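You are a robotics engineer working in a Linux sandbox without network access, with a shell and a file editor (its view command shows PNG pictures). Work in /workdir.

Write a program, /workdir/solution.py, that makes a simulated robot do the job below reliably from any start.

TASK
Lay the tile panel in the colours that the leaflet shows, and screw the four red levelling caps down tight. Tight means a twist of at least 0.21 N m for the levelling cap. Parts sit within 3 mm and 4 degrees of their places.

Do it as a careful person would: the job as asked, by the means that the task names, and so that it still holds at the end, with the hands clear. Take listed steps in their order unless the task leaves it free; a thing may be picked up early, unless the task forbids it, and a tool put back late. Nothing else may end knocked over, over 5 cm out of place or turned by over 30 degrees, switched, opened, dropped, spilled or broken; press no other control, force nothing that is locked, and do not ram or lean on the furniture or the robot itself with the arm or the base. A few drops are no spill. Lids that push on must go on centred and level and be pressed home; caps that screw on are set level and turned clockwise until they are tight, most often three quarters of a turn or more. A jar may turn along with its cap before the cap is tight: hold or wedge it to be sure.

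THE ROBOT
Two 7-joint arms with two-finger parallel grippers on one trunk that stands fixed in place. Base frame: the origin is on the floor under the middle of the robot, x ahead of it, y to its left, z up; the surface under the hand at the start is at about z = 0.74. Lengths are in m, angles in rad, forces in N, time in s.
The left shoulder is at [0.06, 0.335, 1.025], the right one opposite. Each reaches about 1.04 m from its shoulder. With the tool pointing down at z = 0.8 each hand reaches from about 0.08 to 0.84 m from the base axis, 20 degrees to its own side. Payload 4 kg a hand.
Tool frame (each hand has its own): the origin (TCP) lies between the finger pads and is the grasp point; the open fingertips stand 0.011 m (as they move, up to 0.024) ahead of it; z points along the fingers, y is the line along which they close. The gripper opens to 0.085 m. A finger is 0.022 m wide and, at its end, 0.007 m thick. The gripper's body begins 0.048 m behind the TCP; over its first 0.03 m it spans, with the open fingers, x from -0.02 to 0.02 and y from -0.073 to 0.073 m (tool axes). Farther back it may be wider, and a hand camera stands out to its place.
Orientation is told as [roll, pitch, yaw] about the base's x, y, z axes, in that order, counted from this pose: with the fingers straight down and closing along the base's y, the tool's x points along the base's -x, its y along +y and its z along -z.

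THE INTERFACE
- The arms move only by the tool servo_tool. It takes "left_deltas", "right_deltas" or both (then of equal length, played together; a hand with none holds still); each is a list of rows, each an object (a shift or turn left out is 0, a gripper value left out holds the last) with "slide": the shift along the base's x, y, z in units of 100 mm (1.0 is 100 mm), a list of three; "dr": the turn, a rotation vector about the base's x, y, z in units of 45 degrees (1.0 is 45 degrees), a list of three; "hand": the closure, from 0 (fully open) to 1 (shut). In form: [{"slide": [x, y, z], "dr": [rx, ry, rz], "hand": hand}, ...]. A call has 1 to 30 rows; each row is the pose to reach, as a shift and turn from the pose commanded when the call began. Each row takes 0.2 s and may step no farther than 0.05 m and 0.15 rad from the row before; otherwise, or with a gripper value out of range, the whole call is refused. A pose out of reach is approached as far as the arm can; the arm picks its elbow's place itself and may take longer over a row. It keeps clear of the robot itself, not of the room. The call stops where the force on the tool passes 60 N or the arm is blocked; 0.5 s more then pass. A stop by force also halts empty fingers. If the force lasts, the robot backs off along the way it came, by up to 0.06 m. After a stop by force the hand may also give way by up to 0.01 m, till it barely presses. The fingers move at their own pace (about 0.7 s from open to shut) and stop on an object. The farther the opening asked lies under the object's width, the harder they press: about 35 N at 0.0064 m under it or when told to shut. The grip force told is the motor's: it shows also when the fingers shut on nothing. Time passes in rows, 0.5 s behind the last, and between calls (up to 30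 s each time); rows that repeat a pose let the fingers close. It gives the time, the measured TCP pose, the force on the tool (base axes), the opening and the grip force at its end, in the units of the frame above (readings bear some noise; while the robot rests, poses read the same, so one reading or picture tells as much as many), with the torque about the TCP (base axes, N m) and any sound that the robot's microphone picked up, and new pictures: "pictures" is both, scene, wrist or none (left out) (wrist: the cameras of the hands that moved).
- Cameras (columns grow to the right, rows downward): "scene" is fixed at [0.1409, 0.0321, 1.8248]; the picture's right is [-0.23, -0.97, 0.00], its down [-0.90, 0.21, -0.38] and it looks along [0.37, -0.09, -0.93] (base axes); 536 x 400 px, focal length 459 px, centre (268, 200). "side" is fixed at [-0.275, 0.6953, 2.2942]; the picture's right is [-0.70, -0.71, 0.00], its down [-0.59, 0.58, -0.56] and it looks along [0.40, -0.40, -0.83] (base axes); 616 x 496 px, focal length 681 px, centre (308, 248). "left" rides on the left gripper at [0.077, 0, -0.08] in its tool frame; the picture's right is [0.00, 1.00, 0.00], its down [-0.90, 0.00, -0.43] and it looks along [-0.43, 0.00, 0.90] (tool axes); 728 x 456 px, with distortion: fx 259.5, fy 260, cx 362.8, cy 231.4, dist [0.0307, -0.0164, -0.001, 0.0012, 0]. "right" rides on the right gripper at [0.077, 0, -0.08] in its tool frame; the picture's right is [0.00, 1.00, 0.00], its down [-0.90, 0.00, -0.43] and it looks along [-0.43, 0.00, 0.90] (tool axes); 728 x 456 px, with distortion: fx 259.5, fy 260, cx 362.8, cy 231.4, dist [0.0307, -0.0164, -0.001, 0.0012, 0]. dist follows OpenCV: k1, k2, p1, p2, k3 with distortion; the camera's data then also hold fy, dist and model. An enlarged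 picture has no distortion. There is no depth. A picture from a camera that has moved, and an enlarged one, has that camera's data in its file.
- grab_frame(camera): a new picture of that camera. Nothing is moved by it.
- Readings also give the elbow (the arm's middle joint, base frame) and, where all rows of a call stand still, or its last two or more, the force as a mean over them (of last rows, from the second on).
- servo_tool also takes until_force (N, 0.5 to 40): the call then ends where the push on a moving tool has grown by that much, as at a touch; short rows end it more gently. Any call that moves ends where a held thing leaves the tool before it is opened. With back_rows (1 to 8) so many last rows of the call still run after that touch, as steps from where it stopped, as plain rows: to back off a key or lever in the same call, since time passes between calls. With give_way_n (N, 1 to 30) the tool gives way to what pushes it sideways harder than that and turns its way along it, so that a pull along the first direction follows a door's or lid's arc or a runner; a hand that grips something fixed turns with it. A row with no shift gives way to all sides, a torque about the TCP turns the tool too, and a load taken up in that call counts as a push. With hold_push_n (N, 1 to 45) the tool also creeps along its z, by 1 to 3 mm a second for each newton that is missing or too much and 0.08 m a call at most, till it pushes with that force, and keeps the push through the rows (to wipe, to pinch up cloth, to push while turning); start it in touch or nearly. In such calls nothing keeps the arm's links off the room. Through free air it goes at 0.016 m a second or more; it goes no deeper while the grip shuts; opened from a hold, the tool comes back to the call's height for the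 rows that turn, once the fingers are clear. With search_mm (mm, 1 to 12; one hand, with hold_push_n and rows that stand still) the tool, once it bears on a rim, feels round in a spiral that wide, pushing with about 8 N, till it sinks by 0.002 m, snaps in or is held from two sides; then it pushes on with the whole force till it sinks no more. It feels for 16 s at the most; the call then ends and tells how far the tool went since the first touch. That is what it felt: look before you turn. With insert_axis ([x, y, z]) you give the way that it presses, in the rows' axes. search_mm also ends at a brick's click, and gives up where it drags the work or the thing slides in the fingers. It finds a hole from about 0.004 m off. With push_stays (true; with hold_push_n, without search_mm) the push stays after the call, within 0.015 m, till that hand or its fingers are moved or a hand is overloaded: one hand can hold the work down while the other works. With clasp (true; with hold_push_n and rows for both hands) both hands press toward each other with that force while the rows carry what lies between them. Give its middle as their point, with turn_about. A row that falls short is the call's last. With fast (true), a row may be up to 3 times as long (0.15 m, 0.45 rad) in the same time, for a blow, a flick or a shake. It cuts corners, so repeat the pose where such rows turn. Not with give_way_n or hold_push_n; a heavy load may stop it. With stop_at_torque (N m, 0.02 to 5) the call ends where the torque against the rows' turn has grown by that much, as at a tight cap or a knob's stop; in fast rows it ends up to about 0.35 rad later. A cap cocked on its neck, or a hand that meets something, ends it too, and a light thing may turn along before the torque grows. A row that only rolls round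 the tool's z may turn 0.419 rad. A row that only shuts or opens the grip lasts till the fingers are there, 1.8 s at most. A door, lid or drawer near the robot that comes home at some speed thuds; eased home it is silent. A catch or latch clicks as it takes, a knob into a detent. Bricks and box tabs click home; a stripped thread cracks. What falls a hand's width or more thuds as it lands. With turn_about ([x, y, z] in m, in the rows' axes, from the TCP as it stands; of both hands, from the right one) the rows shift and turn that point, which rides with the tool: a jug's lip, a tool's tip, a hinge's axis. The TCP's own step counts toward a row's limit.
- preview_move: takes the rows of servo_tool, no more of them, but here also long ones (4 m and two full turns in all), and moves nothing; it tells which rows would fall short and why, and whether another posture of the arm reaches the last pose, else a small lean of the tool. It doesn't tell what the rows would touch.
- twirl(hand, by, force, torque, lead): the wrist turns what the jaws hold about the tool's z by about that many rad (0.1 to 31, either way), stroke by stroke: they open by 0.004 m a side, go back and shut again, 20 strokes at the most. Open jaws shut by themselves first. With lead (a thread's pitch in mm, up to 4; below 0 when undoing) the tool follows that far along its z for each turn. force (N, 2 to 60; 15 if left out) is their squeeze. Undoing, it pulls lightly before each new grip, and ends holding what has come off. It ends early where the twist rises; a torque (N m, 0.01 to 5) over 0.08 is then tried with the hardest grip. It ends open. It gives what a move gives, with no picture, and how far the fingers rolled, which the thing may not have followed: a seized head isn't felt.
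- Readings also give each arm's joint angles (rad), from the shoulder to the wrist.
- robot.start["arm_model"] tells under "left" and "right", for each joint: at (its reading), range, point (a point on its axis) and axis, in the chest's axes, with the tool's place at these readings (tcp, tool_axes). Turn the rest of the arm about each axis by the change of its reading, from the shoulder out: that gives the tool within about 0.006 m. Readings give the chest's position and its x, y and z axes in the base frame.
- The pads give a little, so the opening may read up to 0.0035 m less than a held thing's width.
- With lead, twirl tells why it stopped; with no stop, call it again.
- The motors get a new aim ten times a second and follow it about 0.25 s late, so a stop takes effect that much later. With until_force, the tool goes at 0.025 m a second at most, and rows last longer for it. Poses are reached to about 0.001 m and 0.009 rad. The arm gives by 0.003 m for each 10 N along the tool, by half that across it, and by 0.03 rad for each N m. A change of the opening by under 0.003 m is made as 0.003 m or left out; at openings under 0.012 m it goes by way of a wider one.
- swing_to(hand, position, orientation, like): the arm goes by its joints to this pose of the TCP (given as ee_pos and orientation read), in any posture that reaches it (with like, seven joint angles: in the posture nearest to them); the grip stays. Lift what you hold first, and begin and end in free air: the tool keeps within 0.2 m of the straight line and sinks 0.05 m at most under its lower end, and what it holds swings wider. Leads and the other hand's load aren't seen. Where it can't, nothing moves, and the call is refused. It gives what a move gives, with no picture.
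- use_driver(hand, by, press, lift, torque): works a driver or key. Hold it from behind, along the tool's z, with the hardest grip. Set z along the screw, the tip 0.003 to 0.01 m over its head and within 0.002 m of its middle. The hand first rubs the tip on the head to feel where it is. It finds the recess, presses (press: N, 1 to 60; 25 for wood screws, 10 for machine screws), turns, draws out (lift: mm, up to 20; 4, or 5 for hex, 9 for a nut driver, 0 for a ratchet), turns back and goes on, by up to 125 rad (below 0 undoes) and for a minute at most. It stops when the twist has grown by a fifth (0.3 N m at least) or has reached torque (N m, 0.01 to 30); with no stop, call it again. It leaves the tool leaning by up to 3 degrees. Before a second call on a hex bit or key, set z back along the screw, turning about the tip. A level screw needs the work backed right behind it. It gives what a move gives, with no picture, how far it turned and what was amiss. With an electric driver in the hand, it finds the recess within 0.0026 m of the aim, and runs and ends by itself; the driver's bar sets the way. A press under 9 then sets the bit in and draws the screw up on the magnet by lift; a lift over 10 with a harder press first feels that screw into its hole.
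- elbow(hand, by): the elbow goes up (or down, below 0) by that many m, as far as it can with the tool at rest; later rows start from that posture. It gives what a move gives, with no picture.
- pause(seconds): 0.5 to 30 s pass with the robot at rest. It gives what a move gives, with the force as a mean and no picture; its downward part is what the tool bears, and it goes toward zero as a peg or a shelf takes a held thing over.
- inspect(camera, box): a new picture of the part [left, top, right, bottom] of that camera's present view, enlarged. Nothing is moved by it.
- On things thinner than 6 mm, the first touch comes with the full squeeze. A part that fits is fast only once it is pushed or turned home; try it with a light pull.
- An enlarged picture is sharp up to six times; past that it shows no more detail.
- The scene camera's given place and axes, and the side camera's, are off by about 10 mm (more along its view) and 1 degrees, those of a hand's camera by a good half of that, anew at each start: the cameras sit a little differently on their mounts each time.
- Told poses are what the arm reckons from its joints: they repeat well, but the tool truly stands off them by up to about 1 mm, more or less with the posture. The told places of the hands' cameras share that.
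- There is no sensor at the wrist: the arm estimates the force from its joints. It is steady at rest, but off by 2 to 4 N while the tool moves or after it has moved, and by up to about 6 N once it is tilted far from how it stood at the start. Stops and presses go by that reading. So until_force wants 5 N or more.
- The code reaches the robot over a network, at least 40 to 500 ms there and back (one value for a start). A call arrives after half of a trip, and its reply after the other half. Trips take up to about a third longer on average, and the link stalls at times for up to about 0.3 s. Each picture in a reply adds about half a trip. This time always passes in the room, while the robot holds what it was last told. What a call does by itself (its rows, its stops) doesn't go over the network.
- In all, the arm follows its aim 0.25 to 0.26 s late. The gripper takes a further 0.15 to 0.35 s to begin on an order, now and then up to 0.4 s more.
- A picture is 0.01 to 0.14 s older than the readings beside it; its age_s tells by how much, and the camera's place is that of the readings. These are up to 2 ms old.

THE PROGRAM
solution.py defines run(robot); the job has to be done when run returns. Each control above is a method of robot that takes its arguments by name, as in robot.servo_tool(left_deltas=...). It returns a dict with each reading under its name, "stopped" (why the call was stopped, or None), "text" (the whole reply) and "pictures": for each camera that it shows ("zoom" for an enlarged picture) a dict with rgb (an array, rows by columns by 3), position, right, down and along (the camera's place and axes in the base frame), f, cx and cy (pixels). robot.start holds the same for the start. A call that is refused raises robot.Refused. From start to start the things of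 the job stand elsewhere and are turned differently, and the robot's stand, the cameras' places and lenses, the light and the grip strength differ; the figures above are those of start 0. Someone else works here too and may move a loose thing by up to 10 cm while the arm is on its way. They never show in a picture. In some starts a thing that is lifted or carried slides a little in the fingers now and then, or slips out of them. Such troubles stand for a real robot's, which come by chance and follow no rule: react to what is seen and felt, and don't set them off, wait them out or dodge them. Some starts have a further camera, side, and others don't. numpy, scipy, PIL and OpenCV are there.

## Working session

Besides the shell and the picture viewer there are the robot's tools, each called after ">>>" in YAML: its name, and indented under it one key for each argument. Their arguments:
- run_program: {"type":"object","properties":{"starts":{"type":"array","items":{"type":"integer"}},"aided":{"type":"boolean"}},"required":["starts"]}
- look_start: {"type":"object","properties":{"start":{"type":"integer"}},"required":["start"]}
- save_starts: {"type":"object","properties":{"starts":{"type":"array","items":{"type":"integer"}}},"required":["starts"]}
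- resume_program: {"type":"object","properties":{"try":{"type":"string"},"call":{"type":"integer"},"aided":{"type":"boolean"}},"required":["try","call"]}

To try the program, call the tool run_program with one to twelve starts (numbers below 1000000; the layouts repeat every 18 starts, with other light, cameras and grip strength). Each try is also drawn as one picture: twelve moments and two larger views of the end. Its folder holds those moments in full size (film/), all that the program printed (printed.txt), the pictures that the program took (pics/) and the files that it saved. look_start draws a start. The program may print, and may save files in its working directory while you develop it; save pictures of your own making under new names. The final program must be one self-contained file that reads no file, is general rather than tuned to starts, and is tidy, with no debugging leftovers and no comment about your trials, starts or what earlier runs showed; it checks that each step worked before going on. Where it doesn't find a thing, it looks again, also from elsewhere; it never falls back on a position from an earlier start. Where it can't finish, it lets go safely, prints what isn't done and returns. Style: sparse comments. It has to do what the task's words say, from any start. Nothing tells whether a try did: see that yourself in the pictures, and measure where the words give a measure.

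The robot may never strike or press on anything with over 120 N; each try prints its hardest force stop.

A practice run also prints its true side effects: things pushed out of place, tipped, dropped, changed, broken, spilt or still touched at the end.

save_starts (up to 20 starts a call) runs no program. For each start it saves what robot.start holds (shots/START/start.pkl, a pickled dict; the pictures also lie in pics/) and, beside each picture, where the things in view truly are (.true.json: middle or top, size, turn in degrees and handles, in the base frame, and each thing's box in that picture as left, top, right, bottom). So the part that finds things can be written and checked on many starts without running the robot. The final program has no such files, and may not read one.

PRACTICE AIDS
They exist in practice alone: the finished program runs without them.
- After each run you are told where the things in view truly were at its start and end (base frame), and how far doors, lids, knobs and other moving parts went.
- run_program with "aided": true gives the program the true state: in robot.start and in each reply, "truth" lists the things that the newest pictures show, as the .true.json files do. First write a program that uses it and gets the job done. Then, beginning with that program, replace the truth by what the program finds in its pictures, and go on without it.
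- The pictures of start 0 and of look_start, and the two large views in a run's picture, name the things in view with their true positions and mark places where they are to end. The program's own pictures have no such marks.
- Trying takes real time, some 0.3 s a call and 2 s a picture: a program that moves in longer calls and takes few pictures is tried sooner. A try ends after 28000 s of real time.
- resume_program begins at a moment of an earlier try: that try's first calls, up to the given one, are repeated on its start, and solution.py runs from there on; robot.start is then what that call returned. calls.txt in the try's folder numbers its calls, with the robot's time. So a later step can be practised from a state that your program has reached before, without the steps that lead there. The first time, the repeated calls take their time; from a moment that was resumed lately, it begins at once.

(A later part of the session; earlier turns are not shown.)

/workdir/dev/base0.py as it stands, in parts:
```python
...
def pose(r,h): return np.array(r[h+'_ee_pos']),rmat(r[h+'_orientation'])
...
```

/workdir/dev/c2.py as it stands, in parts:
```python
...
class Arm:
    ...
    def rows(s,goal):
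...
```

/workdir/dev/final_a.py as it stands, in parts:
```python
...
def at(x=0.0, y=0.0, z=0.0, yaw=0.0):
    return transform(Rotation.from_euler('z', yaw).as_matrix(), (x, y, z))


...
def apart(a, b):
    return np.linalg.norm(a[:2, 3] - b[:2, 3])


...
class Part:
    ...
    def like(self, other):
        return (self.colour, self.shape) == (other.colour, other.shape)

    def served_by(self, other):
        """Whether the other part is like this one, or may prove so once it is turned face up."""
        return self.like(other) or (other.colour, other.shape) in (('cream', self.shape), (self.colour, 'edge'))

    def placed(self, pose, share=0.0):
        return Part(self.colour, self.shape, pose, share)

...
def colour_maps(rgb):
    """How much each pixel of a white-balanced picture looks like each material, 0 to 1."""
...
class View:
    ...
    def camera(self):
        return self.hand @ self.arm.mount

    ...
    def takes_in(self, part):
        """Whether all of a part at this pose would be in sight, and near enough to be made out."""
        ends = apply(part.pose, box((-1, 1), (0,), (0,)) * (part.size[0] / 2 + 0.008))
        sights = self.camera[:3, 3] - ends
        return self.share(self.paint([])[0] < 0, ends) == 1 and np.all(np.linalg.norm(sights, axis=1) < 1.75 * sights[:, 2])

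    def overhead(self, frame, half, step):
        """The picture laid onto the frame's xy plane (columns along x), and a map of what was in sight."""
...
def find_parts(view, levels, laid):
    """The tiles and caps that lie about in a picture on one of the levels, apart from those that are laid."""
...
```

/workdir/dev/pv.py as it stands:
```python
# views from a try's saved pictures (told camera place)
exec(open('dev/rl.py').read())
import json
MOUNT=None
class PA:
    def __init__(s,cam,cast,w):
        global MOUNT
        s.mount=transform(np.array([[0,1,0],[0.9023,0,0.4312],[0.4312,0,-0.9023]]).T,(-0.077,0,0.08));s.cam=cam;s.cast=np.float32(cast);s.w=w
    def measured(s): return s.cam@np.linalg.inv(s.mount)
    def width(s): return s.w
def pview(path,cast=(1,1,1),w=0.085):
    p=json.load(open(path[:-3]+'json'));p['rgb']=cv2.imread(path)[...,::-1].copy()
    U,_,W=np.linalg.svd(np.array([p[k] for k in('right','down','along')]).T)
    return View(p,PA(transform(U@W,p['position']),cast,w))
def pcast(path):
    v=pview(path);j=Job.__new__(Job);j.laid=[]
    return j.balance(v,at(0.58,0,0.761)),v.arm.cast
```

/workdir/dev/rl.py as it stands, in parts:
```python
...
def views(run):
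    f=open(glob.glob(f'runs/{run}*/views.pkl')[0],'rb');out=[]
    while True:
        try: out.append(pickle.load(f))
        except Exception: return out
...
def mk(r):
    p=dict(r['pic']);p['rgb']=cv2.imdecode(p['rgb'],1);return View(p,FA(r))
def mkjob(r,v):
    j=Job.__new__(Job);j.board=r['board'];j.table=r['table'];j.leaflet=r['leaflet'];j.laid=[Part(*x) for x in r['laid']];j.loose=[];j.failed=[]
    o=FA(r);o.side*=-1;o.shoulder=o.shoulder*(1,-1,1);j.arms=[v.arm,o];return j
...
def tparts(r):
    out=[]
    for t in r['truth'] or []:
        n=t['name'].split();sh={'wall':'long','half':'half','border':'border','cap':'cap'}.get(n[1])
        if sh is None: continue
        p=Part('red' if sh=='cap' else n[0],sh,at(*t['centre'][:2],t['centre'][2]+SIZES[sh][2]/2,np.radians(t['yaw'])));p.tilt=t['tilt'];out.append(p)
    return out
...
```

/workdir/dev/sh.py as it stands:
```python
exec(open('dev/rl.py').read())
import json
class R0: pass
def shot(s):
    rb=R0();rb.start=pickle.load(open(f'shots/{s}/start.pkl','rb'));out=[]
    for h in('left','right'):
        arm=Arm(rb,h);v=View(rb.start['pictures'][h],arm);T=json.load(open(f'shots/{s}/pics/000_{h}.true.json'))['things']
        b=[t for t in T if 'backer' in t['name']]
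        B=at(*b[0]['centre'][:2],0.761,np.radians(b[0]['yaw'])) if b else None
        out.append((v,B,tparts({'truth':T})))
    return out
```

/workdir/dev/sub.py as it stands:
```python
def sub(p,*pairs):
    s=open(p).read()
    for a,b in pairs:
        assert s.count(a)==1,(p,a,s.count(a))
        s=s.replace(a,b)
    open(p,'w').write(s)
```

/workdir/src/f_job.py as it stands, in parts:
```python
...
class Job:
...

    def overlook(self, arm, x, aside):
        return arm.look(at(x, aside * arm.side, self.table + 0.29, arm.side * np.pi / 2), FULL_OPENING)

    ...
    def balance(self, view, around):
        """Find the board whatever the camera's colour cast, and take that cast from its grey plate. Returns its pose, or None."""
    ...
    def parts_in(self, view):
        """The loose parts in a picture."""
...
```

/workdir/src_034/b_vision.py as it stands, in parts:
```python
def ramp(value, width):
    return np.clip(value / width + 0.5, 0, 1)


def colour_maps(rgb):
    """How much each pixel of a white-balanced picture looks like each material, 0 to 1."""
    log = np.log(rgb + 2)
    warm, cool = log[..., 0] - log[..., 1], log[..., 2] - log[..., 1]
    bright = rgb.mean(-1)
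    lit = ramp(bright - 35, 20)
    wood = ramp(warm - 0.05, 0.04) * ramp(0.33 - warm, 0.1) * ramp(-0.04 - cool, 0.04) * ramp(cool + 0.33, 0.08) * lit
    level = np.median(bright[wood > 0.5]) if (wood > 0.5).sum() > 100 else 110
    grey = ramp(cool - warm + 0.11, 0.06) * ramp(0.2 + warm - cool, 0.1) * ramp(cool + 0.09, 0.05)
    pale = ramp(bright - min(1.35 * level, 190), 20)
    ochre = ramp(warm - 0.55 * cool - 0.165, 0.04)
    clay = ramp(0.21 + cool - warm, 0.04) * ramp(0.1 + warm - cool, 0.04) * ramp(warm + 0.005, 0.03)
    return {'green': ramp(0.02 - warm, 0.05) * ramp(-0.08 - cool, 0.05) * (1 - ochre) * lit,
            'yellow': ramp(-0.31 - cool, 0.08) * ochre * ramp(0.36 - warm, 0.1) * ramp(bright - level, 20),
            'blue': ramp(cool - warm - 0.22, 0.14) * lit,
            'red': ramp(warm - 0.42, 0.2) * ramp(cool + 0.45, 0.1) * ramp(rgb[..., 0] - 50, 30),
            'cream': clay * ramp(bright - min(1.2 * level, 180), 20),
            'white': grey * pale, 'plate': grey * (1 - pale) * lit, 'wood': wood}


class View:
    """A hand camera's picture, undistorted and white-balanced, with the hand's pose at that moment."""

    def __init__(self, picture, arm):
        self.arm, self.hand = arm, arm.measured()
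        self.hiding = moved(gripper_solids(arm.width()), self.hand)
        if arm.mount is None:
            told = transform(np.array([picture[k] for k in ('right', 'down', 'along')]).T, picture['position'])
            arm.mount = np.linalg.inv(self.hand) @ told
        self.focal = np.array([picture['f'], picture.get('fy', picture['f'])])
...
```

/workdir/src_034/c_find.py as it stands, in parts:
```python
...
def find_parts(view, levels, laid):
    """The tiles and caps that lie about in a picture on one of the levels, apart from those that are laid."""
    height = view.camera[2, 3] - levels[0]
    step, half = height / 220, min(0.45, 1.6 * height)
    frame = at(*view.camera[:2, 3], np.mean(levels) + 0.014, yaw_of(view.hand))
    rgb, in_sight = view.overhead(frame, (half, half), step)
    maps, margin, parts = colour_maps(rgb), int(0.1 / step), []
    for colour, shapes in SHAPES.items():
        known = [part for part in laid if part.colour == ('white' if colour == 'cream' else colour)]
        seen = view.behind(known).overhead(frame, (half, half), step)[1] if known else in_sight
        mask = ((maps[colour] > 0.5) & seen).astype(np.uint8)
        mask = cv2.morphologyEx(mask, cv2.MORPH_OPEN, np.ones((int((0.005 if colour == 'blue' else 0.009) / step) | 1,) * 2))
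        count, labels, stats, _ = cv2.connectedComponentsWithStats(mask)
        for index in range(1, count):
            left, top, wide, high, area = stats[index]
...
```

>>> save_starts:
  starts: [3060,3061,3062,3063,3064,3065,3066,3067,3068,3069,3070,3071,3072,3073,3074,3075,3076,3077,3078,3079]

```text
shots/3060: start.pkl, pics/000_scene.true.json, pics/000_right.true.json, pics/000_left.true.json, pics/000_side.true.json
shots/3061: start.pkl, pics/000_scene.true.json, pics/000_right.true.json, pics/000_left.true.json, pics/000_side.true.json
shots/3062: start.pkl, pics/000_scene.true.json, pics/000_right.true.json, pics/000_left.true.json, pics/000_side.true.json
shots/3063: start.pkl, pics/000_scene.true.json, pics/000_right.true.json, pics/000_left.true.json, pics/000_side.true.json
shots/3064: start.pkl, pics/000_scene.true.json, pics/000_right.true.json, pics/000_left.true.json, pics/000_side.true.json
shots/3065: start.pkl, pics/000_scene.true.json, pics/000_right.true.json, pics/000_left.true.json, pics/000_side.true.json
shots/3066: start.pkl, pics/000_scene.true.json, pics/000_right.true.json, pics/000_left.true.json, pics/000_side.true.json
shots/3067: start.pkl, pics/000_scene.true.json, pics/000_right.true.json, pics/000_left.true.json, pics/000_side.true.json
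shots/3068: start.pkl, pics/000_scene.true.json, pics/000_right.true.json, pics/000_left.true.json, pics/000_side.true.json
shots/3069: start.pkl, pics/000_scene.true.json, pics/000_right.true.json, pics/000_left.true.json, pics/000_side.true.json
shots/3070: start.pkl, pics/000_scene.true.json, pics/000_right.true.json, pics/000_left.true.json, pics/000_side.true.json
shots/3071: start.pkl, pics/000_scene.true.json, pics/000_right.true.json, pics/000_left.true.json, pics/000_side.true.json
shots/3072: start.pkl, pics/000_scene.true.json, pics/000_right.true.json, pics/000_left.true.json, pics/000_side.true.json
shots/3073: start.pkl, pics/000_scene.true.json, pics/000_right.true.json, pics/000_left.true.json, pics/000_side.true.json
shots/3074: start.pkl, pics/000_scene.true.json, pics/000_right.true.json, pics/000_left.true.json, pics/000_side.true.json
shots/3075: start.pkl, pics/000_scene.true.json, pics/000_right.true.json, pics/000_left.true.json, pics/000_side.true.json
shots/3076: start.pkl, pics/000_scene.true.json, pics/000_right.true.json, pics/000_left.true.json, pics/000_side.true.json
shots/3077: start.pkl, pics/000_scene.true.json, pics/000_right.true.json, pics/000_left.true.json, pics/000_side.true.json
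shots/3078: start.pkl, pics/000_scene.true.json, pics/000_right.true.json, pics/000_left.true.json, pics/000_side.true.json
shots/3079: start.pkl, pics/000_scene.true.json, pics/000_right.true.json, pics/000_left.true.json, pics/000_side.true.json
```

>>> save_starts:
  starts: [3080,3081,3082,3083,3084,3085,3086,3087,3088,3089,3090,3091,3092,3093,3094,3095,3096,3097,3098,3099]

```text
shots/3080: start.pkl, pics/000_scene.true.json, pics/000_right.true.json, pics/000_left.true.json, pics/000_side.true.json
shots/3081: start.pkl, pics/000_scene.true.json, pics/000_right.true.json, pics/000_left.true.json, pics/000_side.true.json
shots/3082: start.pkl, pics/000_scene.true.json, pics/000_right.true.json, pics/000_left.true.json, pics/000_side.true.json
shots/3083: start.pkl, pics/000_scene.true.json, pics/000_right.true.json, pics/000_left.true.json, pics/000_side.true.json
shots/3084: start.pkl, pics/000_scene.true.json, pics/000_right.true.json, pics/000_left.true.json, pics/000_side.true.json
shots/3085: start.pkl, pics/000_scene.true.json, pics/000_right.true.json, pics/000_left.true.json, pics/000_side.true.json
shots/3086: start.pkl, pics/000_scene.true.json, pics/000_right.true.json, pics/000_left.true.json, pics/000_side.true.json
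shots/3087: start.pkl, pics/000_scene.true.json, pics/000_right.true.json, pics/000_left.true.json, pics/000_side.true.json
shots/3088: start.pkl, pics/000_scene.true.json, pics/000_right.true.json, pics/000_left.true.json, pics/000_side.true.json
shots/3089: start.pkl, pics/000_scene.true.json, pics/000_right.true.json, pics/000_left.true.json, pics/000_side.true.json
shots/3090: start.pkl, pics/000_scene.true.json, pics/000_right.true.json, pics/000_left.true.json, pics/000_side.true.json
shots/3091: start.pkl, pics/000_scene.true.json, pics/000_right.true.json, pics/000_left.true.json, pics/000_side.true.json
shots/3092: start.pkl, pics/000_scene.true.json, pics/000_right.true.json, pics/000_left.true.json, pics/000_side.true.json
shots/3093: start.pkl, pics/000_scene.true.json, pics/000_right.true.json, pics/000_left.true.json, pics/000_side.true.json
shots/3094: start.pkl, pics/000_scene.true.json, pics/000_right.true.json, pics/000_left.true.json, pics/000_side.true.json
shots/3095: start.pkl, pics/000_scene.true.json, pics/000_right.true.json, pics/000_left.true.json, pics/000_side.true.json
shots/3096: start.pkl, pics/000_scene.true.json, pics/000_right.true.json, pics/000_left.true.json, pics/000_side.true.json
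shots/3097: start.pkl, pics/000_scene.true.json, pics/000_right.true.json, pics/000_left.true.json, pics/000_side.true.json
shots/3098: start.pkl, pics/000_scene.true.json, pics/000_right.true.json, pics/000_left.true.json, pics/000_side.true.json
shots/3099: start.pkl, pics/000_scene.true.json, pics/000_right.true.json, pics/000_left.true.json, pics/000_side.true.json
```

>>> save_starts:
  starts: [3100,3101,3102,3103,3104,3105,3106,3107,3108,3109,3110,3111,3112,3113,3114,3115,3116,3117,3118,30012]

```text
shots/3100: start.pkl, pics/000_scene.true.json, pics/000_right.true.json, pics/000_left.true.json, pics/000_side.true.json
shots/3101: start.pkl, pics/000_scene.true.json, pics/000_right.true.json, pics/000_left.true.json, pics/000_side.true.json
shots/3102: start.pkl, pics/000_scene.true.json, pics/000_right.true.json, pics/000_left.true.json, pics/000_side.true.json
shots/3103: start.pkl, pics/000_scene.true.json, pics/000_right.true.json, pics/000_left.true.json, pics/000_side.true.json
shots/3104: start.pkl, pics/000_scene.true.json, pics/000_right.true.json, pics/000_left.true.json, pics/000_side.true.json
shots/3105: start.pkl, pics/000_scene.true.json, pics/000_right.true.json, pics/000_left.true.json, pics/000_side.true.json
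shots/3106: start.pkl, pics/000_scene.true.json, pics/000_right.true.json, pics/000_left.true.json, pics/000_side.true.json
shots/3107: start.pkl, pics/000_scene.true.json, pics/000_right.true.json, pics/000_left.true.json, pics/000_side.true.json
shots/3108: start.pkl, pics/000_scene.true.json, pics/000_right.true.json, pics/000_left.true.json, pics/000_side.true.json
shots/3109: start.pkl, pics/000_scene.true.json, pics/000_right.true.json, pics/000_left.true.json, pics/000_side.true.json
shots/3110: start.pkl, pics/000_scene.true.json, pics/000_right.true.json, pics/000_left.true.json, pics/000_side.true.json
shots/3111: start.pkl, pics/000_scene.true.json, pics/000_right.true.json, pics/000_left.true.json, pics/000_side.true.json
shots/3112: start.pkl, pics/000_scene.true.json, pics/000_right.true.json, pics/000_left.true.json, pics/000_side.true.json
shots/3113: start.pkl, pics/000_scene.true.json, pics/000_right.true.json, pics/000_left.true.json, pics/000_side.true.json
shots/3114: start.pkl, pics/000_scene.true.json, pics/000_right.true.json, pics/000_left.true.json, pics/000_side.true.json
shots/3115: start.pkl, pics/000_scene.true.json, pics/000_right.true.json, pics/000_left.true.json, pics/000_side.true.json
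shots/3116: start.pkl, pics/000_scene.true.json, pics/000_right.true.json, pics/000_left.true.json, pics/000_side.true.json
shots/3117: start.pkl, pics/000_scene.true.json, pics/000_right.true.json, pics/000_left.true.json, pics/000_side.true.json
shots/3118: start.pkl, pics/000_scene.true.json, pics/000_right.true.json, pics/000_left.true.json, pics/000_side.true.json
shots/30012: start.pkl, pics/000_scene.true.json, pics/000_right.true.json, pics/000_left.true.json, pics/000_side.true.json
```

```bash
cd /workdir; cat > dev/ev1.py <<'E'
# casts for the saved shots
import os;os.environ['OMP_NUM_THREADS']='1'
exec(open('dev/sh.py').read());cv2.setNumThreads(1)
from multiprocessing import Pool
def one(s):
    out={}
    for k,(v,B,T) in enumerate(shot(s)):
        if B is None: continue
        rgb,seen=v.overhead(B,(0.16,0.105),0.004);vis=seen.mean()
        j=Job.__new__(Job);j.laid=[];found=None
        if vis>0.9:
            p=j.balance(v,at(*B[:3,3])@at(0.05,0.05));found=p is not None and apart(p,B)<0.015
        if not found:
            v.arm.cast=np.ones(3,np.float32);rgb,seen=v.overhead(B@at(y=0.01),(0.14,0.075),0.002)
            if seen.sum()<300: continue
            c=np.median(rgb[seen],axis=0);v.arm.cast=np.float32(c/c.mean())
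        out[s,k]=(v.arm.cast,vis,found)
    return out
S=sorted(int(os.path.basename(d)) for d in glob.glob('shots/*') if int(os.path.basename(d))>=2000)
R={}
with Pool(2) as p:
    for o in p.imap_unordered(one,S): R.update(o)
pickle.dump(R,open('dev/casts.pkl','wb'))
print(len(S),len(R),Counter(r[2] for r in R.values()),[(k,round(r[1],2)) for k,r in R.items() if r[2] is not None and not r[2]])
E
cat > dev/ev2.py <<'E'
# part finding over the saved shots
import os;os.environ['OMP_NUM_THREADS']='1'
exec(open('dev/sh.py').read());cv2.setNumThreads(1)
from multiprocessing import Pool
CA=pickle.load(open('dev/casts.pkl','rb'))
def one(s):
    out=[]
    for k,(v,B,T) in enumerate(shot(s)):
        if (s,k) not in CA: continue
        v.arm.cast=CA[s,k][0]
        F=[p for p in find_parts(v,(0.74,0.749),[]) if p.pose[0,3]>0.22]
        for t in T:
            if v.takes_in(t) and v.takes_in(t.placed(t.pose@at(0.006))) and v.takes_in(t.placed(t.pose@at(-0.006))):
                out.append((s,k,t.colour,t.shape,'hit' if any(t.like(f) and apart(t.pose,f.pose)<0.015 for f in F) else 'miss',t.pose,0))
        for f in F:
            if not any(t.like(f) and apart(t.pose,f.pose)<0.015 for t in T): out.append((s,k,f.colour,f.shape,'false',f.pose,f.share))
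    return out
S=sorted({s for s,k in CA})
if len(sys.argv)>2: S=eval(sys.argv[2])
with Pool(2) as p: R=sum(p.map(one,S,4),[])
pickle.dump(R,open(f'dev/ev_{sys.argv[1]}.pkl','wb'))
C=Counter((r[2],r[3],r[4]) for r in R)
for key in sorted({k[:2] for k in C}): print(key,[C[(*key,x)] for x in('hit','miss','false')])
print('miss',[(r[0],r[1],r[2][0]+r[3][0]) for r in R if r[4]=='miss'])
E
time python3 dev/ev1.py
```

```text
201 401 Counter({np.True_: 281, None: 118, np.False_: 2}) [((2013, 0), np.float64(1.0)), ((3037, 0), np.float64(0.94))]
real	3m29.104s
user	6m39.647s
sys	0m4.380s
```

```bash
cd /workdir; time python3 dev/ev2.py old
```

```text
('blue', 'border') [443, 31, 29]
('cream', 'border') [0, 0, 24]
('green', 'half') [318, 46, 65]
('green', 'long') [288, 64, 22]
('red', 'cap') [859, 33, 40]
('white', 'half') [236, 39, 113]
('white', 'long') [220, 31, 84]
('yellow', 'long') [252, 28, 10]
miss [(2000, 0, 'gl'), (2001, 0, 'gl'), (2002, 0, 'wh'), (2002, 0, 'bb'), (2002, 0, 'bb'), (2002, 1, 'rc'), (2004, 1, 'rc'), (2005, 0, 'yl'), (2010, 0, 'wh'), (2010, 0, 'gh'), (2011, 0, 'wl'), (2012, 0, 'wl'), (2012, 1, 'bb'), (2013, 0, 'gl'), (2013, 0, 'wh'), (2013, 0, 'wl'), (2013, 0, 'bb'), (2013, 0, 'rc'), (2013, 1, 'rc'), (2013, 1, 'rc'), (2014, 0, 'wh'), (2014, 0, 'bb'), (2015, 0, 'gl'), (2016, 0, 'bb'), (2016, 0, 'bb'), (2019, 0, 'gh'), (2020, 0, 'wl'), (2020, 0, 'wh'), (2020, 0, 'yl'), (2023, 0, 'gh'), (2023, 1, 'yl'), (2024, 0, 'wh'), (2025, 0, 'wh'), (2027, 0, 'gh'), (2027, 0, 'gl'), (2029, 0, 'wh'), (2029, 0, 'gh'), (2030, 0, 'gh'), (2031, 0, 'gl'), (2034, 1, 'rc'), (2037, 0, 'wl'), (2037, 0, 'rc'), (2037, 1, 'yl'), (2037, 1, 'bb'), (2037, 1, 'rc'), (2037, 1, 'rc'), (2038, 0, 'wh'), (2038, 0, 'gh'), (2039, 0, 'wh'), (2039, 0, 'yl'), (2039, 0, 'gh'), (2039, 0, 'gl'), (2039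, 0, 'bb'), (2039, 0, 'rc'), (2042, 0, 'wh'), (2042, 0, 'rc'), (2045, 0, 'gl'), (2045, 0, 'wl'), (2045, 0, 'gh'), (2046, 0, 'yl'), (2046, 0, 'gl'), (2047, 0, 'wl'), (2047, 0, 'gl'), (2048, 0, 'gl'), (2048, 0, 'wh'), (2048, 0, 'gl'), (2048, 0, 'rc'), (2049, 0, 'gl'), (2049, 0, 'gl'), (2050, 0, 'wl'), (2050, 0, 'yl'), (2052, 0, 'gl'), (2052, 0, 'wl'), (2054, 0, 'wh'), (2054, 0, 'yl'), (2054, 0, 'gh'), (2054, 0, 'bb'), (2054, 0, 'rc'), (2054, 0, 'rc'), (2054, 0, 'rc'), (2054, 1, 'rc'), (2055, 0, 'gl'), (2058, 1, 'rc'), (2061, 0, 'gl'), (2061, 0, 'gh'), (2064, 0, 'gl'), (2064, 0, 'gh'), (2064, 0, 'wl'), (2065, 0, 'wl'), (2065, 0, 'gl'), (2066, 0, 'gl'), (2070, 0, 'wl'), (2071, 0, 'gl'), (2071, 0, 'wl'), (2071, 0, 'gl'), (2075, 0, 'wl'), (2075, 0, 'gl'), (2075, 0, 'rc'), (2075, 1, 'bb'), (2076, 0, 'gl'), (2077, 0, 'gh'), (2078, 0, 'yl'), (2079, 0, 'wh'), (2079, 0, 'rc'), (2079, 0, 'rc'), (3001, 0, 'wh'), (3001, 0, 'gl'), (3001, 0, 'rc'), (3002, 0, 'gh'), (3002, 0, 'gl'), (3002, 1, 'bb'), (3002, 1, 'bb'), (3005, 0, 'gl'), (3006, 0, 'wh'), (3006, 0, 'rc'), (3007, 0, 'wl'), (3007, 0, 'wh'), (3007, 0, 'yl'), (3009, 0, 'gl'), (3011, 0, 'wh'), (3011, 0, 'yl'), (3013, 0, 'wh'), (3016, 0, 'gl'), (3016, 0, 'wl'), (3019, 0, 'gl'), (3019, 0, 'wh'), (3019, 0, 'gh'), (3019, 0, 'gl'), (3020, 0, 'gl'), (3025, 0, 'wl'), (3025, 0, 'wh'), (3025, 0, 'gh'), (3025, 0, 'gl'), (3025, 0, 'bb'), (3028, 0, 'yl'), (3028, 0, 'gh'), (3029, 1, 'bb'), (3030, 0, 'gh'), (3031, 0, 'yl'), (3031, 0, 'gl'), (3031, 0, 'bb'), (3033, 0, 'wh'), (3033, 0, 'bb'), (3033, 0, 'bb'), (3035, 0, 'wl'), (3037, 0, 'wh'), (3037, 0, 'yl'), (3037, 0, 'gh'), (3037, 0, 'gl'), (3037, 0, 'bb'), (3037, 0, 'bb'), (3037, 0, 'rc'), (3037, 1, 'yl'), (3038, 0, 'gl'), (3040, 0, 'gl'), (3040, 0, 'gl'), (3041, 0, 'wh'), (3043, 0, 'wh'), (3043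, 0, 'gh'), (3043, 0, 'bb'), (3045, 0, 'gl'), (3045, 0, 'wh'), (3045, 0, 'gh'), (3046, 0, 'gh'), (3047, 0, 'rc'), (3048, 0, 'gl'), (3049, 0, 'yl'), (3051, 0, 'bb'), (3051, 0, 'bb'), (3051, 0, 'rc'), (3053, 0, 'gh'), (3054, 0, 'gh'), (3056, 0, 'wl'), (3056, 0, 'gl'), (3057, 0, 'gl'), (3057, 0, 'yl'), (3057, 0, 'gh'), (3057, 0, 'wl'), (3057, 0, 'gl'), (3058, 0, 'wh'), (3058, 0, 'yl'), (3058, 0, 'gh'), (3058, 0, 'rc'), (3061, 0, 'wl'), (3061, 0, 'wh'), (3061, 0, 'gh'), (3064, 0, 'wh'), (3065, 0, 'gl'), (3066, 0, 'gl'), (3066, 1, 'rc'), (3067, 0, 'wh'), (3067, 0, 'yl'), (3067, 0, 'gh'), (3067, 0, 'bb'), (3068, 0, 'rc'), (3070, 0, 'bb'), (3071, 0, 'gh'), (3071, 0, 'gl'), (3072, 0, 'wh'), (3072, 0, 'gh'), (3073, 0, 'gh'), (3074, 0, 'gl'), (3074, 0, 'wl'), (3076, 0, 'gl'), (3078, 0, 'wh'), (3078, 0, 'bb'), (3078, 0, 'bb'), (3078, 0, 'rc'), (3079, 0, 'gh'), (3081, 0, 'gl'), (3082, 0, 'gh'), (3082, 0, 'gl'), (3084, 0, 'gl'), (3086, 0, 'wh'), (3086, 0, 'gh'), (3086, 0, 'rc'), (3086, 0, 'rc'), (3086, 1, 'yl'), (3089, 0, 'gh'), (3090, 0, 'gh'), (3092, 0, 'gl'), (3092, 0, 'gh'), (3092, 0, 'wl'), (3092, 0, 'gl'), (3092, 0, 'rc'), (3093, 0, 'wl'), (3093, 0, 'wl'), (3093, 0, 'gl'), (3094, 0, 'gl'), (3097, 0, 'gl'), (3097, 0, 'wh'), (3097, 0, 'gh'), (3097, 0, 'wl'), (3097, 0, 'gl'), (3097, 0, 'bb'), (3097, 0, 'rc'), (3099, 0, 'wh'), (3099, 0, 'yl'), (3099, 0, 'gh'), (3099, 0, 'gl'), (3099, 1, 'yl'), (3100, 0, 'wh'), (3100, 0, 'bb'), (3102, 0, 'gl'), (3103, 0, 'yl'), (3103, 0, 'gh'), (3104, 0, 'gl'), (3104, 0, 'gl'), (3105, 0, 'gh'), (3106, 0, 'wl'), (3108, 0, 'yl'), (3108, 0, 'gh'), (3109, 0, 'wl'), (3109, 0, 'yl'), (3110, 0, 'gl'), (3111, 0, 'wl'), (3112, 0, 'gh'), (3113, 0, 'gl'), (3114, 0, 'wl'), (3115, 0, 'wh'), (3115, 0, 'yl'), (3116, 0, 'wl'), (3117, 0, 'gh'), (3118, 0, 'gh'), (30012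, 0, 'gl'), (30012, 1, 'wh'), (30012, 1, 'yl'), (500003, 0, 'wh'), (500003, 0, 'yl'), (500003, 0, 'gh'), (500003, 0, 'bb'), (500003, 0, 'bb')]
real	8m55.206s
user	17m9.528s
sys	0m2.424s
```

```bash
cd /workdir; cat > dev/ev3.py <<'E'
exec(open('dev/sh.py').read())
CA=pickle.load(open('dev/casts.pkl','rb'))
R=pickle.load(open(f'dev/ev_{sys.argv[1]}.pkl','rb'));kind=sys.argv[2]
from collections import defaultdict
G=defaultdict(list)
for r in R: G[r[:2]].append(r)
M=[];C=Counter();cache={}
for key,L in G.items():
    F=[r for r in L if r[4]=='false']
    for r in L:
        if r[4]=='hit': C[r[2],r[3],'hit']+=1
        if r[4]=='miss':
            ok=any(f[2:4]==r[2:4] and apart(f[5],r[5])<0.035 for f in F);C[r[2],r[3],'hit' if ok else 'miss']+=1
            if not ok and kind=='miss': M.append(r)
    if F:
        v,B,T=shot(key[0])[key[1]]
        for f in F:
            if not any((t.colour,t.shape)==f[2:4] and apart(t.pose,f[5])<0.035 for t in T) and f[5][0,3]<0.8:
                C[f[2],f[3],'false']+=1
                if kind=='false': M.append(f)
for key in sorted({k[:2] for k in C}): print(key,[C[(*key,x)] for x in('hit','miss','false')])
if len(sys.argv)>3: M=[m for m in M if m[2][0] in sys.argv[3]]
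ims=[]
for s,k,c,sh,_,pose,share in sorted(M,key=lambda m:m[2:4])[:96]:
    v=shot(s)[k][0];v.arm.cast=CA[s,k][0]
    rgb,seen=v.overhead(pose,(0.1,0.06),0.00125);im=rgb.clip(0,255).astype('u1').copy()
    d=np.linalg.norm(v.camera[:3,3]-pose[:3,3])
    cv2.putText(im,f'{s}{"lr"[k]} {c[0]}{sh[0]} {share or d:.2f}',(2,10),0,0.38,(0,255,255),1);ims.append(im)
print(len(M))
while len(ims)%8: ims.append(ims[0]*0)
cv2.imwrite('v/a.png',np.vstack([np.hstack(ims[k:k+8]) for k in range(0,len(ims),8)])[...,::-1])
E
python3 dev/ev3.py old miss
```

```text
('blue', 'border') [467, 7, 0]
('cream', 'border') [0, 0, 24]
('green', 'half') [364, 0, 18]
('green', 'long') [310, 42, 0]
('red', 'cap') [881, 11, 0]
('white', 'half') [249, 26, 53]
('white', 'long') [236, 15, 30]
('yellow', 'long') [261, 19, 0]
120
```

View /workdir/v/a.png

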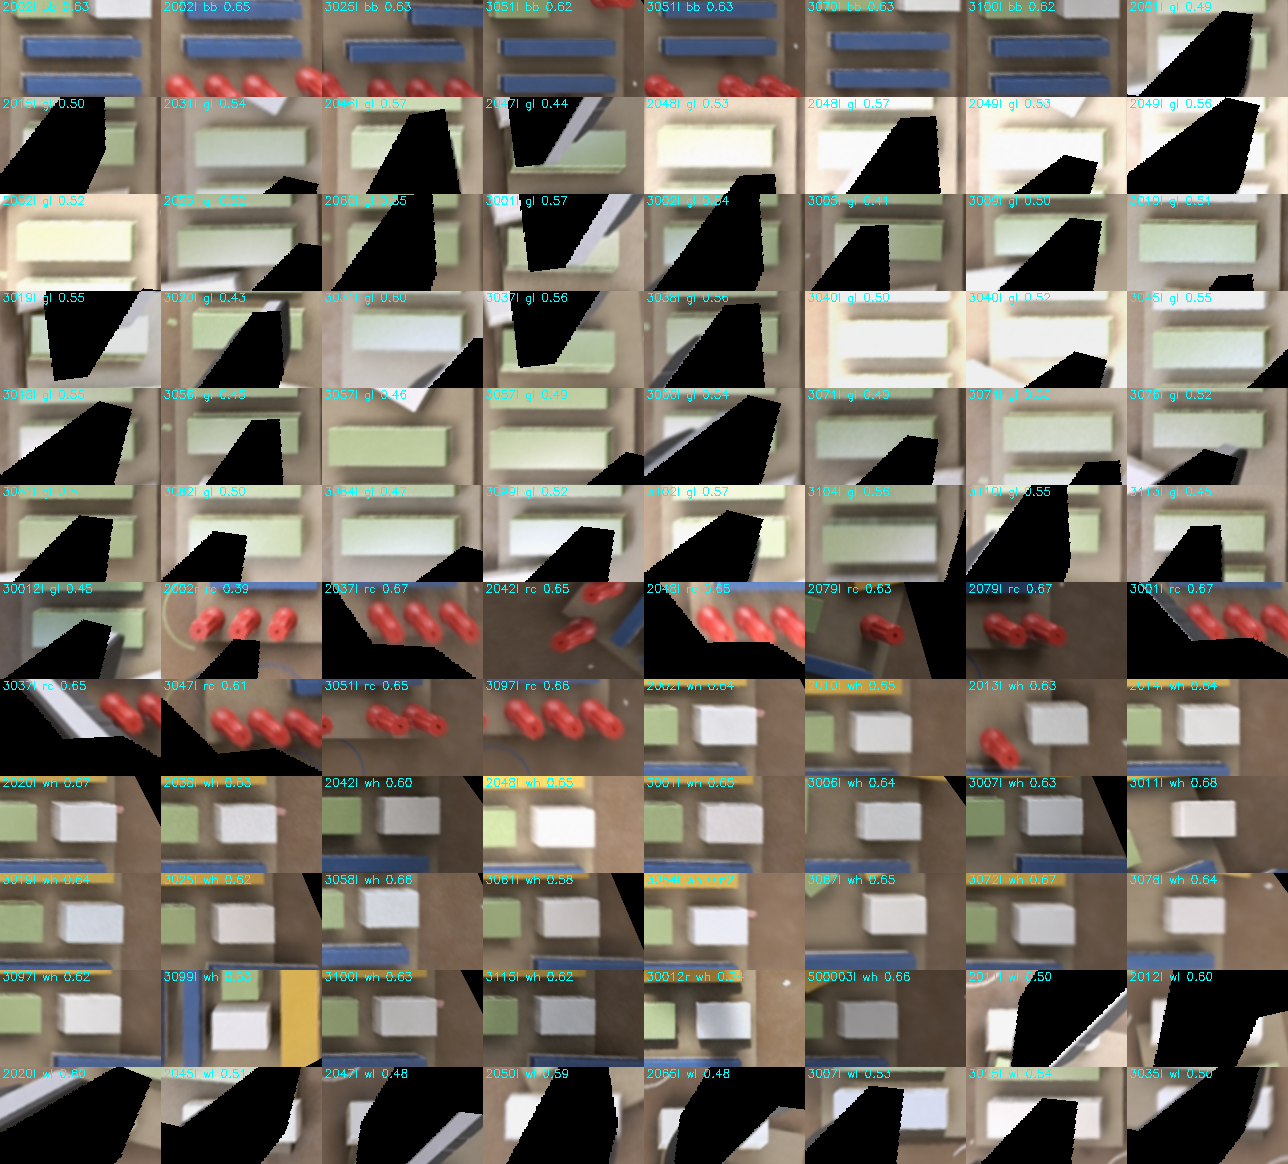

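```bash
cd /workdir; python3 dev/ev3.py old miss y | tail -1; cat > dev/ev4.py <<'E'
# brightness of parts against the picture's wood level
exec(open('dev/sh.py').read())
CA=pickle.load(open('dev/casts.pkl','rb'));rows=[]
for s in sorted({s for s,k in CA}):
    for k,(v,B,T) in enumerate(shot(s)):
        if (s,k) not in CA: continue
        v.arm.cast=CA[s,k][0]
        rgb,seen=v.overhead(at(*v.camera[:2,3],0.758),(0.45,0.45),0.003);w=colour_maps(rgb)['wood']>.5;level=np.median(rgb.mean(-1)[w])
        l=np.log(rgb+2);cool=(l[...,2]-l[...,1]);warm=l[...,0]-l[...,1]
        for t in T:
            if t.colour in('white','yellow') and v.takes_in(t) and np.linalg.norm(v.camera[:3,3]-t.pose[:3,3])<0.55:
                c,sn=v.overhead(t.pose,t.size[:2]*(0.3,0.12),0.002)
                if sn.mean()>.95:
                    c=c[sn];b=c.mean(-1);l=np.log(c+2);rows.append((s,k,t.colour,np.percentile(b,30)/level,np.percentile(b,30),np.median(l[:,0]-l[:,1]),np.median(l[:,2]-l[:,1])))
for c in('white','yellow'):
    L=sorted((r for r in rows if r[2]==c),key=lambda r:r[3]);print(c,len(L),np.percentile([r[3] for r in L],[0,1,5,25,50]).round(2))
    for r in L[:10]: print('  ',r[0],r[1],np.round(r[3:],2))
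    print(' cool',np.percentile([r[6] for r in L],[0,5,50,95,100]).round(2),'warm',np.percentile([r[5] for r in L],[0,5,50,95,100]).round(2))
E
python3 dev/ev4.py
```

```text
19
white 433 [1.31 1.48 1.72 1.92 2.04]
   3040 0 [  1.31 239.29  -0.     0.  ]
   30012 1 [  1.32 177.1   -0.01   0.04]
   2049 0 [  1.35 249.19   0.     0.  ]
   3102 0 [  1.39 247.41  -0.     0.  ]
   30012 0 [  1.47 187.1   -0.02   0.05]
   2052 0 [  1.5 249.2   0.    0. ]
   3069 0 [  1.52 158.38   0.01  -0.01]
   2007 0 [  1.53 249.64   0.     0.  ]
   2007 0 [  1.53 249.64   0.     0.  ]
   2048 0 [  1.53 250.63   0.     0.  ]
 cool [-0.02 -0.01  0.01  0.05  0.08] warm [-0.03 -0.02  0.01  0.03  0.04]
yellow 225 [0.76 1.08 1.25 1.33 1.39]
   30012 1 [  0.76 102.06   0.23  -0.73]
   2078 0 [  0.96 116.04   0.2   -0.73]
   2078 1 [  1.07 143.     0.17  -0.65]
   2049 0 [  1.11 204.04   0.05  -0.62]
   3028 0 [  1.15 138.91   0.2   -0.73]
   3029 0 [  1.19 131.54   0.21  -0.8 ]
   3060 1 [  1.21 145.24   0.22  -0.76]
   2029 0 [  1.22 140.99   0.18  -0.73]
   3109 0 [  1.24 151.16   0.21  -0.77]
   2039 1 [  1.25 107.23   0.22  -0.81]
 cool [-0.82 -0.79 -0.71 -0.57 -0.42] warm [-0.    0.13  0.19  0.22  0.25]
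```

View /workdir/v/a.png

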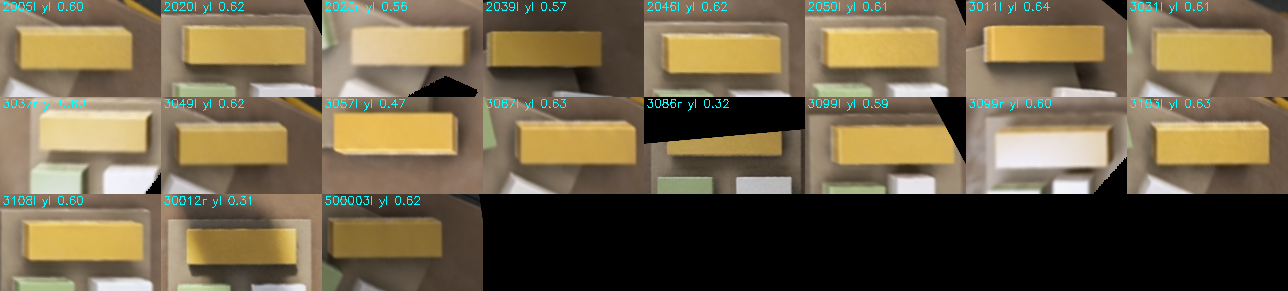

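```bash
cd /workdir; cp -r src src_039; cat > /tmp/e3.py <<'E'
import sys;sys.path.insert(0,'dev')
from sub import sub
sub('src/b_vision.py',
('''    level = np.median(bright[wood > 0.5]) if (wood > 0.5).sum() > 100 else 110
''','''    level = usual_level(bright, wood)
'''),
('''def colour_maps(rgb):
''','''def usual_level(bright, wood):
    return np.median(bright[wood > 0.5]) if (wood > 0.5).sum() > 100 else 110


def colour_maps(rgb):
'''),
('''class View:
''','''def without_shade(rgb, step):
    """An overhead picture, brightened where the wood around shows that it lies in shade."""
    bright, wood = rgb.mean(-1), colour_maps(rgb)['wood']
    level = usual_level(bright, wood)
    light, weight = (cv2.GaussianBlur(layer, (0, 0), 0.015 / step) for layer in (wood * bright, wood))
    local = (light + 0.05 * level) / (weight + 0.05)
    return rgb * np.clip(0.85 * level / local, 1, 2)[..., None]


class View:
'''))
sub('src/c_find.py',('maps, margin, parts = colour_maps(rgb), int','maps, margin, parts = colour_maps(without_shade(rgb, step)), int'))
E
python3 /tmp/e3.py; grep -n "def colour_maps" src/*.py; cat > dev/t4.py <<'E'
exec(open('dev/pv.py').read())
D='runs/039_start30012/pics/'
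b,cast=pcast(D+'017_right.png');ims=[]
for n in('004','006','113','147','149','162'):
    v=pview(D+n+'_right.png',cast);t0=time.time()
    P=find_parts(v,(0.74,0.749),[]);print(n,'%.1f s'%(time.time()-t0),[(p.colour[0]+p.shape[0],p.pose[:2,3].round(2).tolist(),round(float(p.share),2)) for p in P if p.shape!='cap'])
    rgb,seen=v.overhead(at(0.6,-0.37,0.759),(0.2,0.15),0.0012);e=without_shade(rgb,0.0012);m=colour_maps(e)
    ims.append(np.hstack([rgb,e,np.dstack([m['yellow'],m['white'],m['cream']])*255]))
cv2.imwrite('v/a.png',np.vstack(ims[1:4]).clip(0,255).astype('u1')[...,::-1])
E
python3 dev/t4.py
```

```text
src/b_vision.py:9:def colour_maps(rgb):
004 2.3 s [('gh', [0.58, -0.33], 0.97), ('wh', [0.61, -0.43], 0.98), ('yl', [0.53, -0.39], 0.9), ('bb', [0.65, -0.36], 1.0), ('bb', [0.7, -0.35], 0.98)]
006 1.4 s [('gh', [0.58, -0.33], 0.97), ('wh', [0.61, -0.42], 0.98), ('yl', [0.52, -0.39], 0.93), ('bb', [0.65, -0.36], 0.92), ('bb', [0.7, -0.35], 0.96)]
113 3.2 s [('gh', [0.58, -0.32], 0.87), ('wh', [0.61, -0.41], 0.74), ('yl', [0.53, -0.38], 0.79), ('bb', [0.66, -0.35], 0.86)]
147 1.4 s [('gh', [0.58, -0.33], 0.98), ('yl', [0.52, -0.37], 0.74), ('bb', [0.65, -0.36], 0.86), ('bb', [0.7, -0.35], 0.94)]
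149 3.1 s [('gh', [0.58, -0.33], 0.98), ('wh', [0.56, -0.11], 0.72), ('wl', [0.91, -0.24], 0.65), ('yl', [0.53, -0.39], 0.97), ('bb', [0.66, -0.37], 0.97)]
162 1.5 s [('gh', [0.58, -0.33], 0.98), ('wh', [0.92, -0.28], 0.81), ('yl', [0.52, -0.39], 0.93), ('bb', [0.65, -0.36], 0.96), ('bb', [0.7, -0.35], 0.86)]
```

View /workdir/v/a.png

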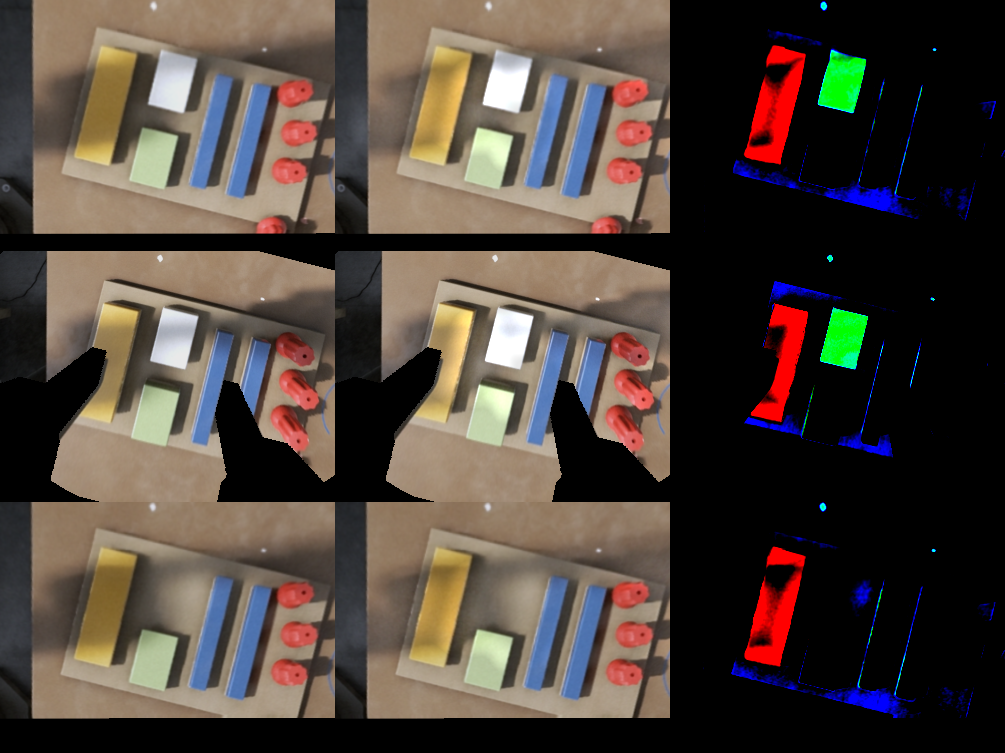

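```bash
cd /workdir; cat > /tmp/e4.py <<'E'
import sys;sys.path.insert(0,'dev')
from sub import sub
sub('src/b_vision.py',
('''    clay = ramp(''','''    vivid = np.maximum(ramp(bright - level, 20), ramp(-0.55 - cool, 0.08) * ramp(bright - 0.55 * level, 20))
    clay = ramp('''),
('''ramp(0.36 - warm, 0.1) * ramp(bright - level, 20),''','''ramp(0.36 - warm, 0.1) * vivid,'''))
E
python3 /tmp/e4.py; python3 dev/t4.py; cat > dev/ev5.py <<'E'
# parts_in over logged aided views, for a source folder
import os;os.environ['OMP_NUM_THREADS']='1'
exec(open('dev/rl.py').read().replace("src/*.py",os.sys.argv[1]+"/*.py"));cv2.setNumThreads(1)
out={}
for d in sorted(sum((glob.glob('runs/'+p) for p in sys.argv[2:]),[])):
    if not glob.glob(d+'/views.pkl'): continue
    V=views(d[5:])
    for r in V[15:]:
        if r['who'] not in('fetch','overlook','install','search') or not r['truth'] or r['leaflet'] is None: continue
        v=mk(r);j=mkjob(r,v);T=tparts(r);F=j.parts_in(v);L=[]
        for q in F:
            ok=[t for t in T if apart(t.pose,q.pose)<0.02 and (t.like(q) or (t.tilt>60 and t.served_by(q)))]
            L.append((q.colour[0]+q.shape[0],bool(ok),q.pose[:3,3].round(3).tolist(),round(float(q.share),2)))
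        out[d[5:],r['i'],r['who']]=L
pickle.dump(out,open(f'dev/pi_{sys.argv[1]}.pkl','wb'));print(len(out),Counter((l[0],l[1]) for L in out.values() for l in L))
E
(time python3 dev/ev5.py src '029_*' '034_*' '033_*') > /tmp/n.txt 2>&1 & (python3 dev/ev5.py src_039 '029_*' '034_*' '033_*') > /tmp/o.txt 2>&1; wait; cat /tmp/o.txt /tmp/n.txt
```

```text
004 1.9 s [('gh', [0.58, -0.33], 0.97), ('wh', [0.61, -0.43], 0.98), ('yl', [0.53, -0.39], 0.89), ('bb', [0.65, -0.36], 1.0), ('bb', [0.7, -0.35], 0.98)]
006 1.4 s [('gh', [0.58, -0.33], 0.97), ('wh', [0.61, -0.42], 0.98), ('yl', [0.52, -0.39], 0.93), ('bb', [0.65, -0.36], 0.92), ('bb', [0.7, -0.35], 0.96)]
113 3.1 s [('gh', [0.58, -0.32], 0.87), ('wh', [0.61, -0.41], 0.74), ('yl', [0.53, -0.38], 0.79), ('bb', [0.66, -0.35], 0.86)]
147 1.2 s [('gh', [0.58, -0.33], 0.98), ('yl', [0.53, -0.39], 0.91), ('bb', [0.65, -0.36], 0.86), ('bb', [0.7, -0.35], 0.94)]
149 2.9 s [('gh', [0.58, -0.33], 0.98), ('wh', [0.56, -0.11], 0.72), ('wl', [0.91, -0.24], 0.65), ('yl', [0.53, -0.39], 0.97), ('bb', [0.66, -0.37], 0.97)]
162 1.3 s [('gh', [0.58, -0.33], 0.98), ('wh', [0.92, -0.28], 0.81), ('yl', [0.52, -0.39], 0.93), ('bb', [0.65, -0.36], 0.96), ('bb', [0.7, -0.35], 0.86)]
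Still running in the background as job /tmp/bash_jobs.1000/85ffceba448f (pid 11269).
```

```bash
cat /tmp/o.txt /tmp/n.txt; ps aux | grep ev5 | head -3
```

```text
426 Counter({('rc', True): 360, ('bb', True): 149, ('wl', True): 109, ('gh', True): 86, ('gl', True): 80, ('wh', True): 40, ('yl', True): 32, ('cl', True): 26, ('gh', False): 18, ('wl', False): 15, ('cb', True): 14, ('wh', False): 11, ('ch', True): 10, ('bb', False): 5})
agent    11502  0.0  0.0   4320  2648 ?        S    10:46   0:00 grep ev5
```

```bash
cd /workdir; cat /tmp/n.txt; python3 - <<'E'
import pickle,numpy as np
A=pickle.load(open('dev/pi_src_039.pkl','rb'));B=pickle.load(open('dev/pi_src.pkl','rb'))
def has(L,x): return any(l[0]==x[0] and np.hypot(*np.subtract(l[2],x[2])[:2])<0.015 for l in L)
for k in A:
    for x in A[k]:
        if not has(B[k],x): print('lost',k,x)
    for x in B[k]:
        if not has(A[k],x): print('new ',k,x)
E
```

```text
426 Counter({('rc', True): 360, ('bb', True): 149, ('wl', True): 110, ('gh', True): 86, ('gl', True): 80, ('wh', True): 40, ('yl', True): 32, ('cl', True): 26, ('gh', False): 18, ('wh', False): 14, ('wl', False): 14, ('cb', True): 14, ('ch', True): 10, ('bb', False): 5})

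real	19m49.622s
user	18m55.094s
sys	0m16.959s
new  ('029_start2001', 15, 'fetch') ('wh', False, [0.773, 0.47, 0.755], 0.66)
lost ('029_start2004', 70, 'fetch') ('wl', False, [0.901, -0.23, 0.76], 0.55)
new  ('029_start2004', 70, 'fetch') ('wh', False, [0.907, -0.266, 0.76], 0.56)
new  ('033_start2060', 30, 'fetch') ('wh', False, [0.428, 0.143, 0.751], 0.53)
new  ('033_start227', 15, 'fetch') ('wl', True, [0.482, 0.325, 0.752], 0.92)
```

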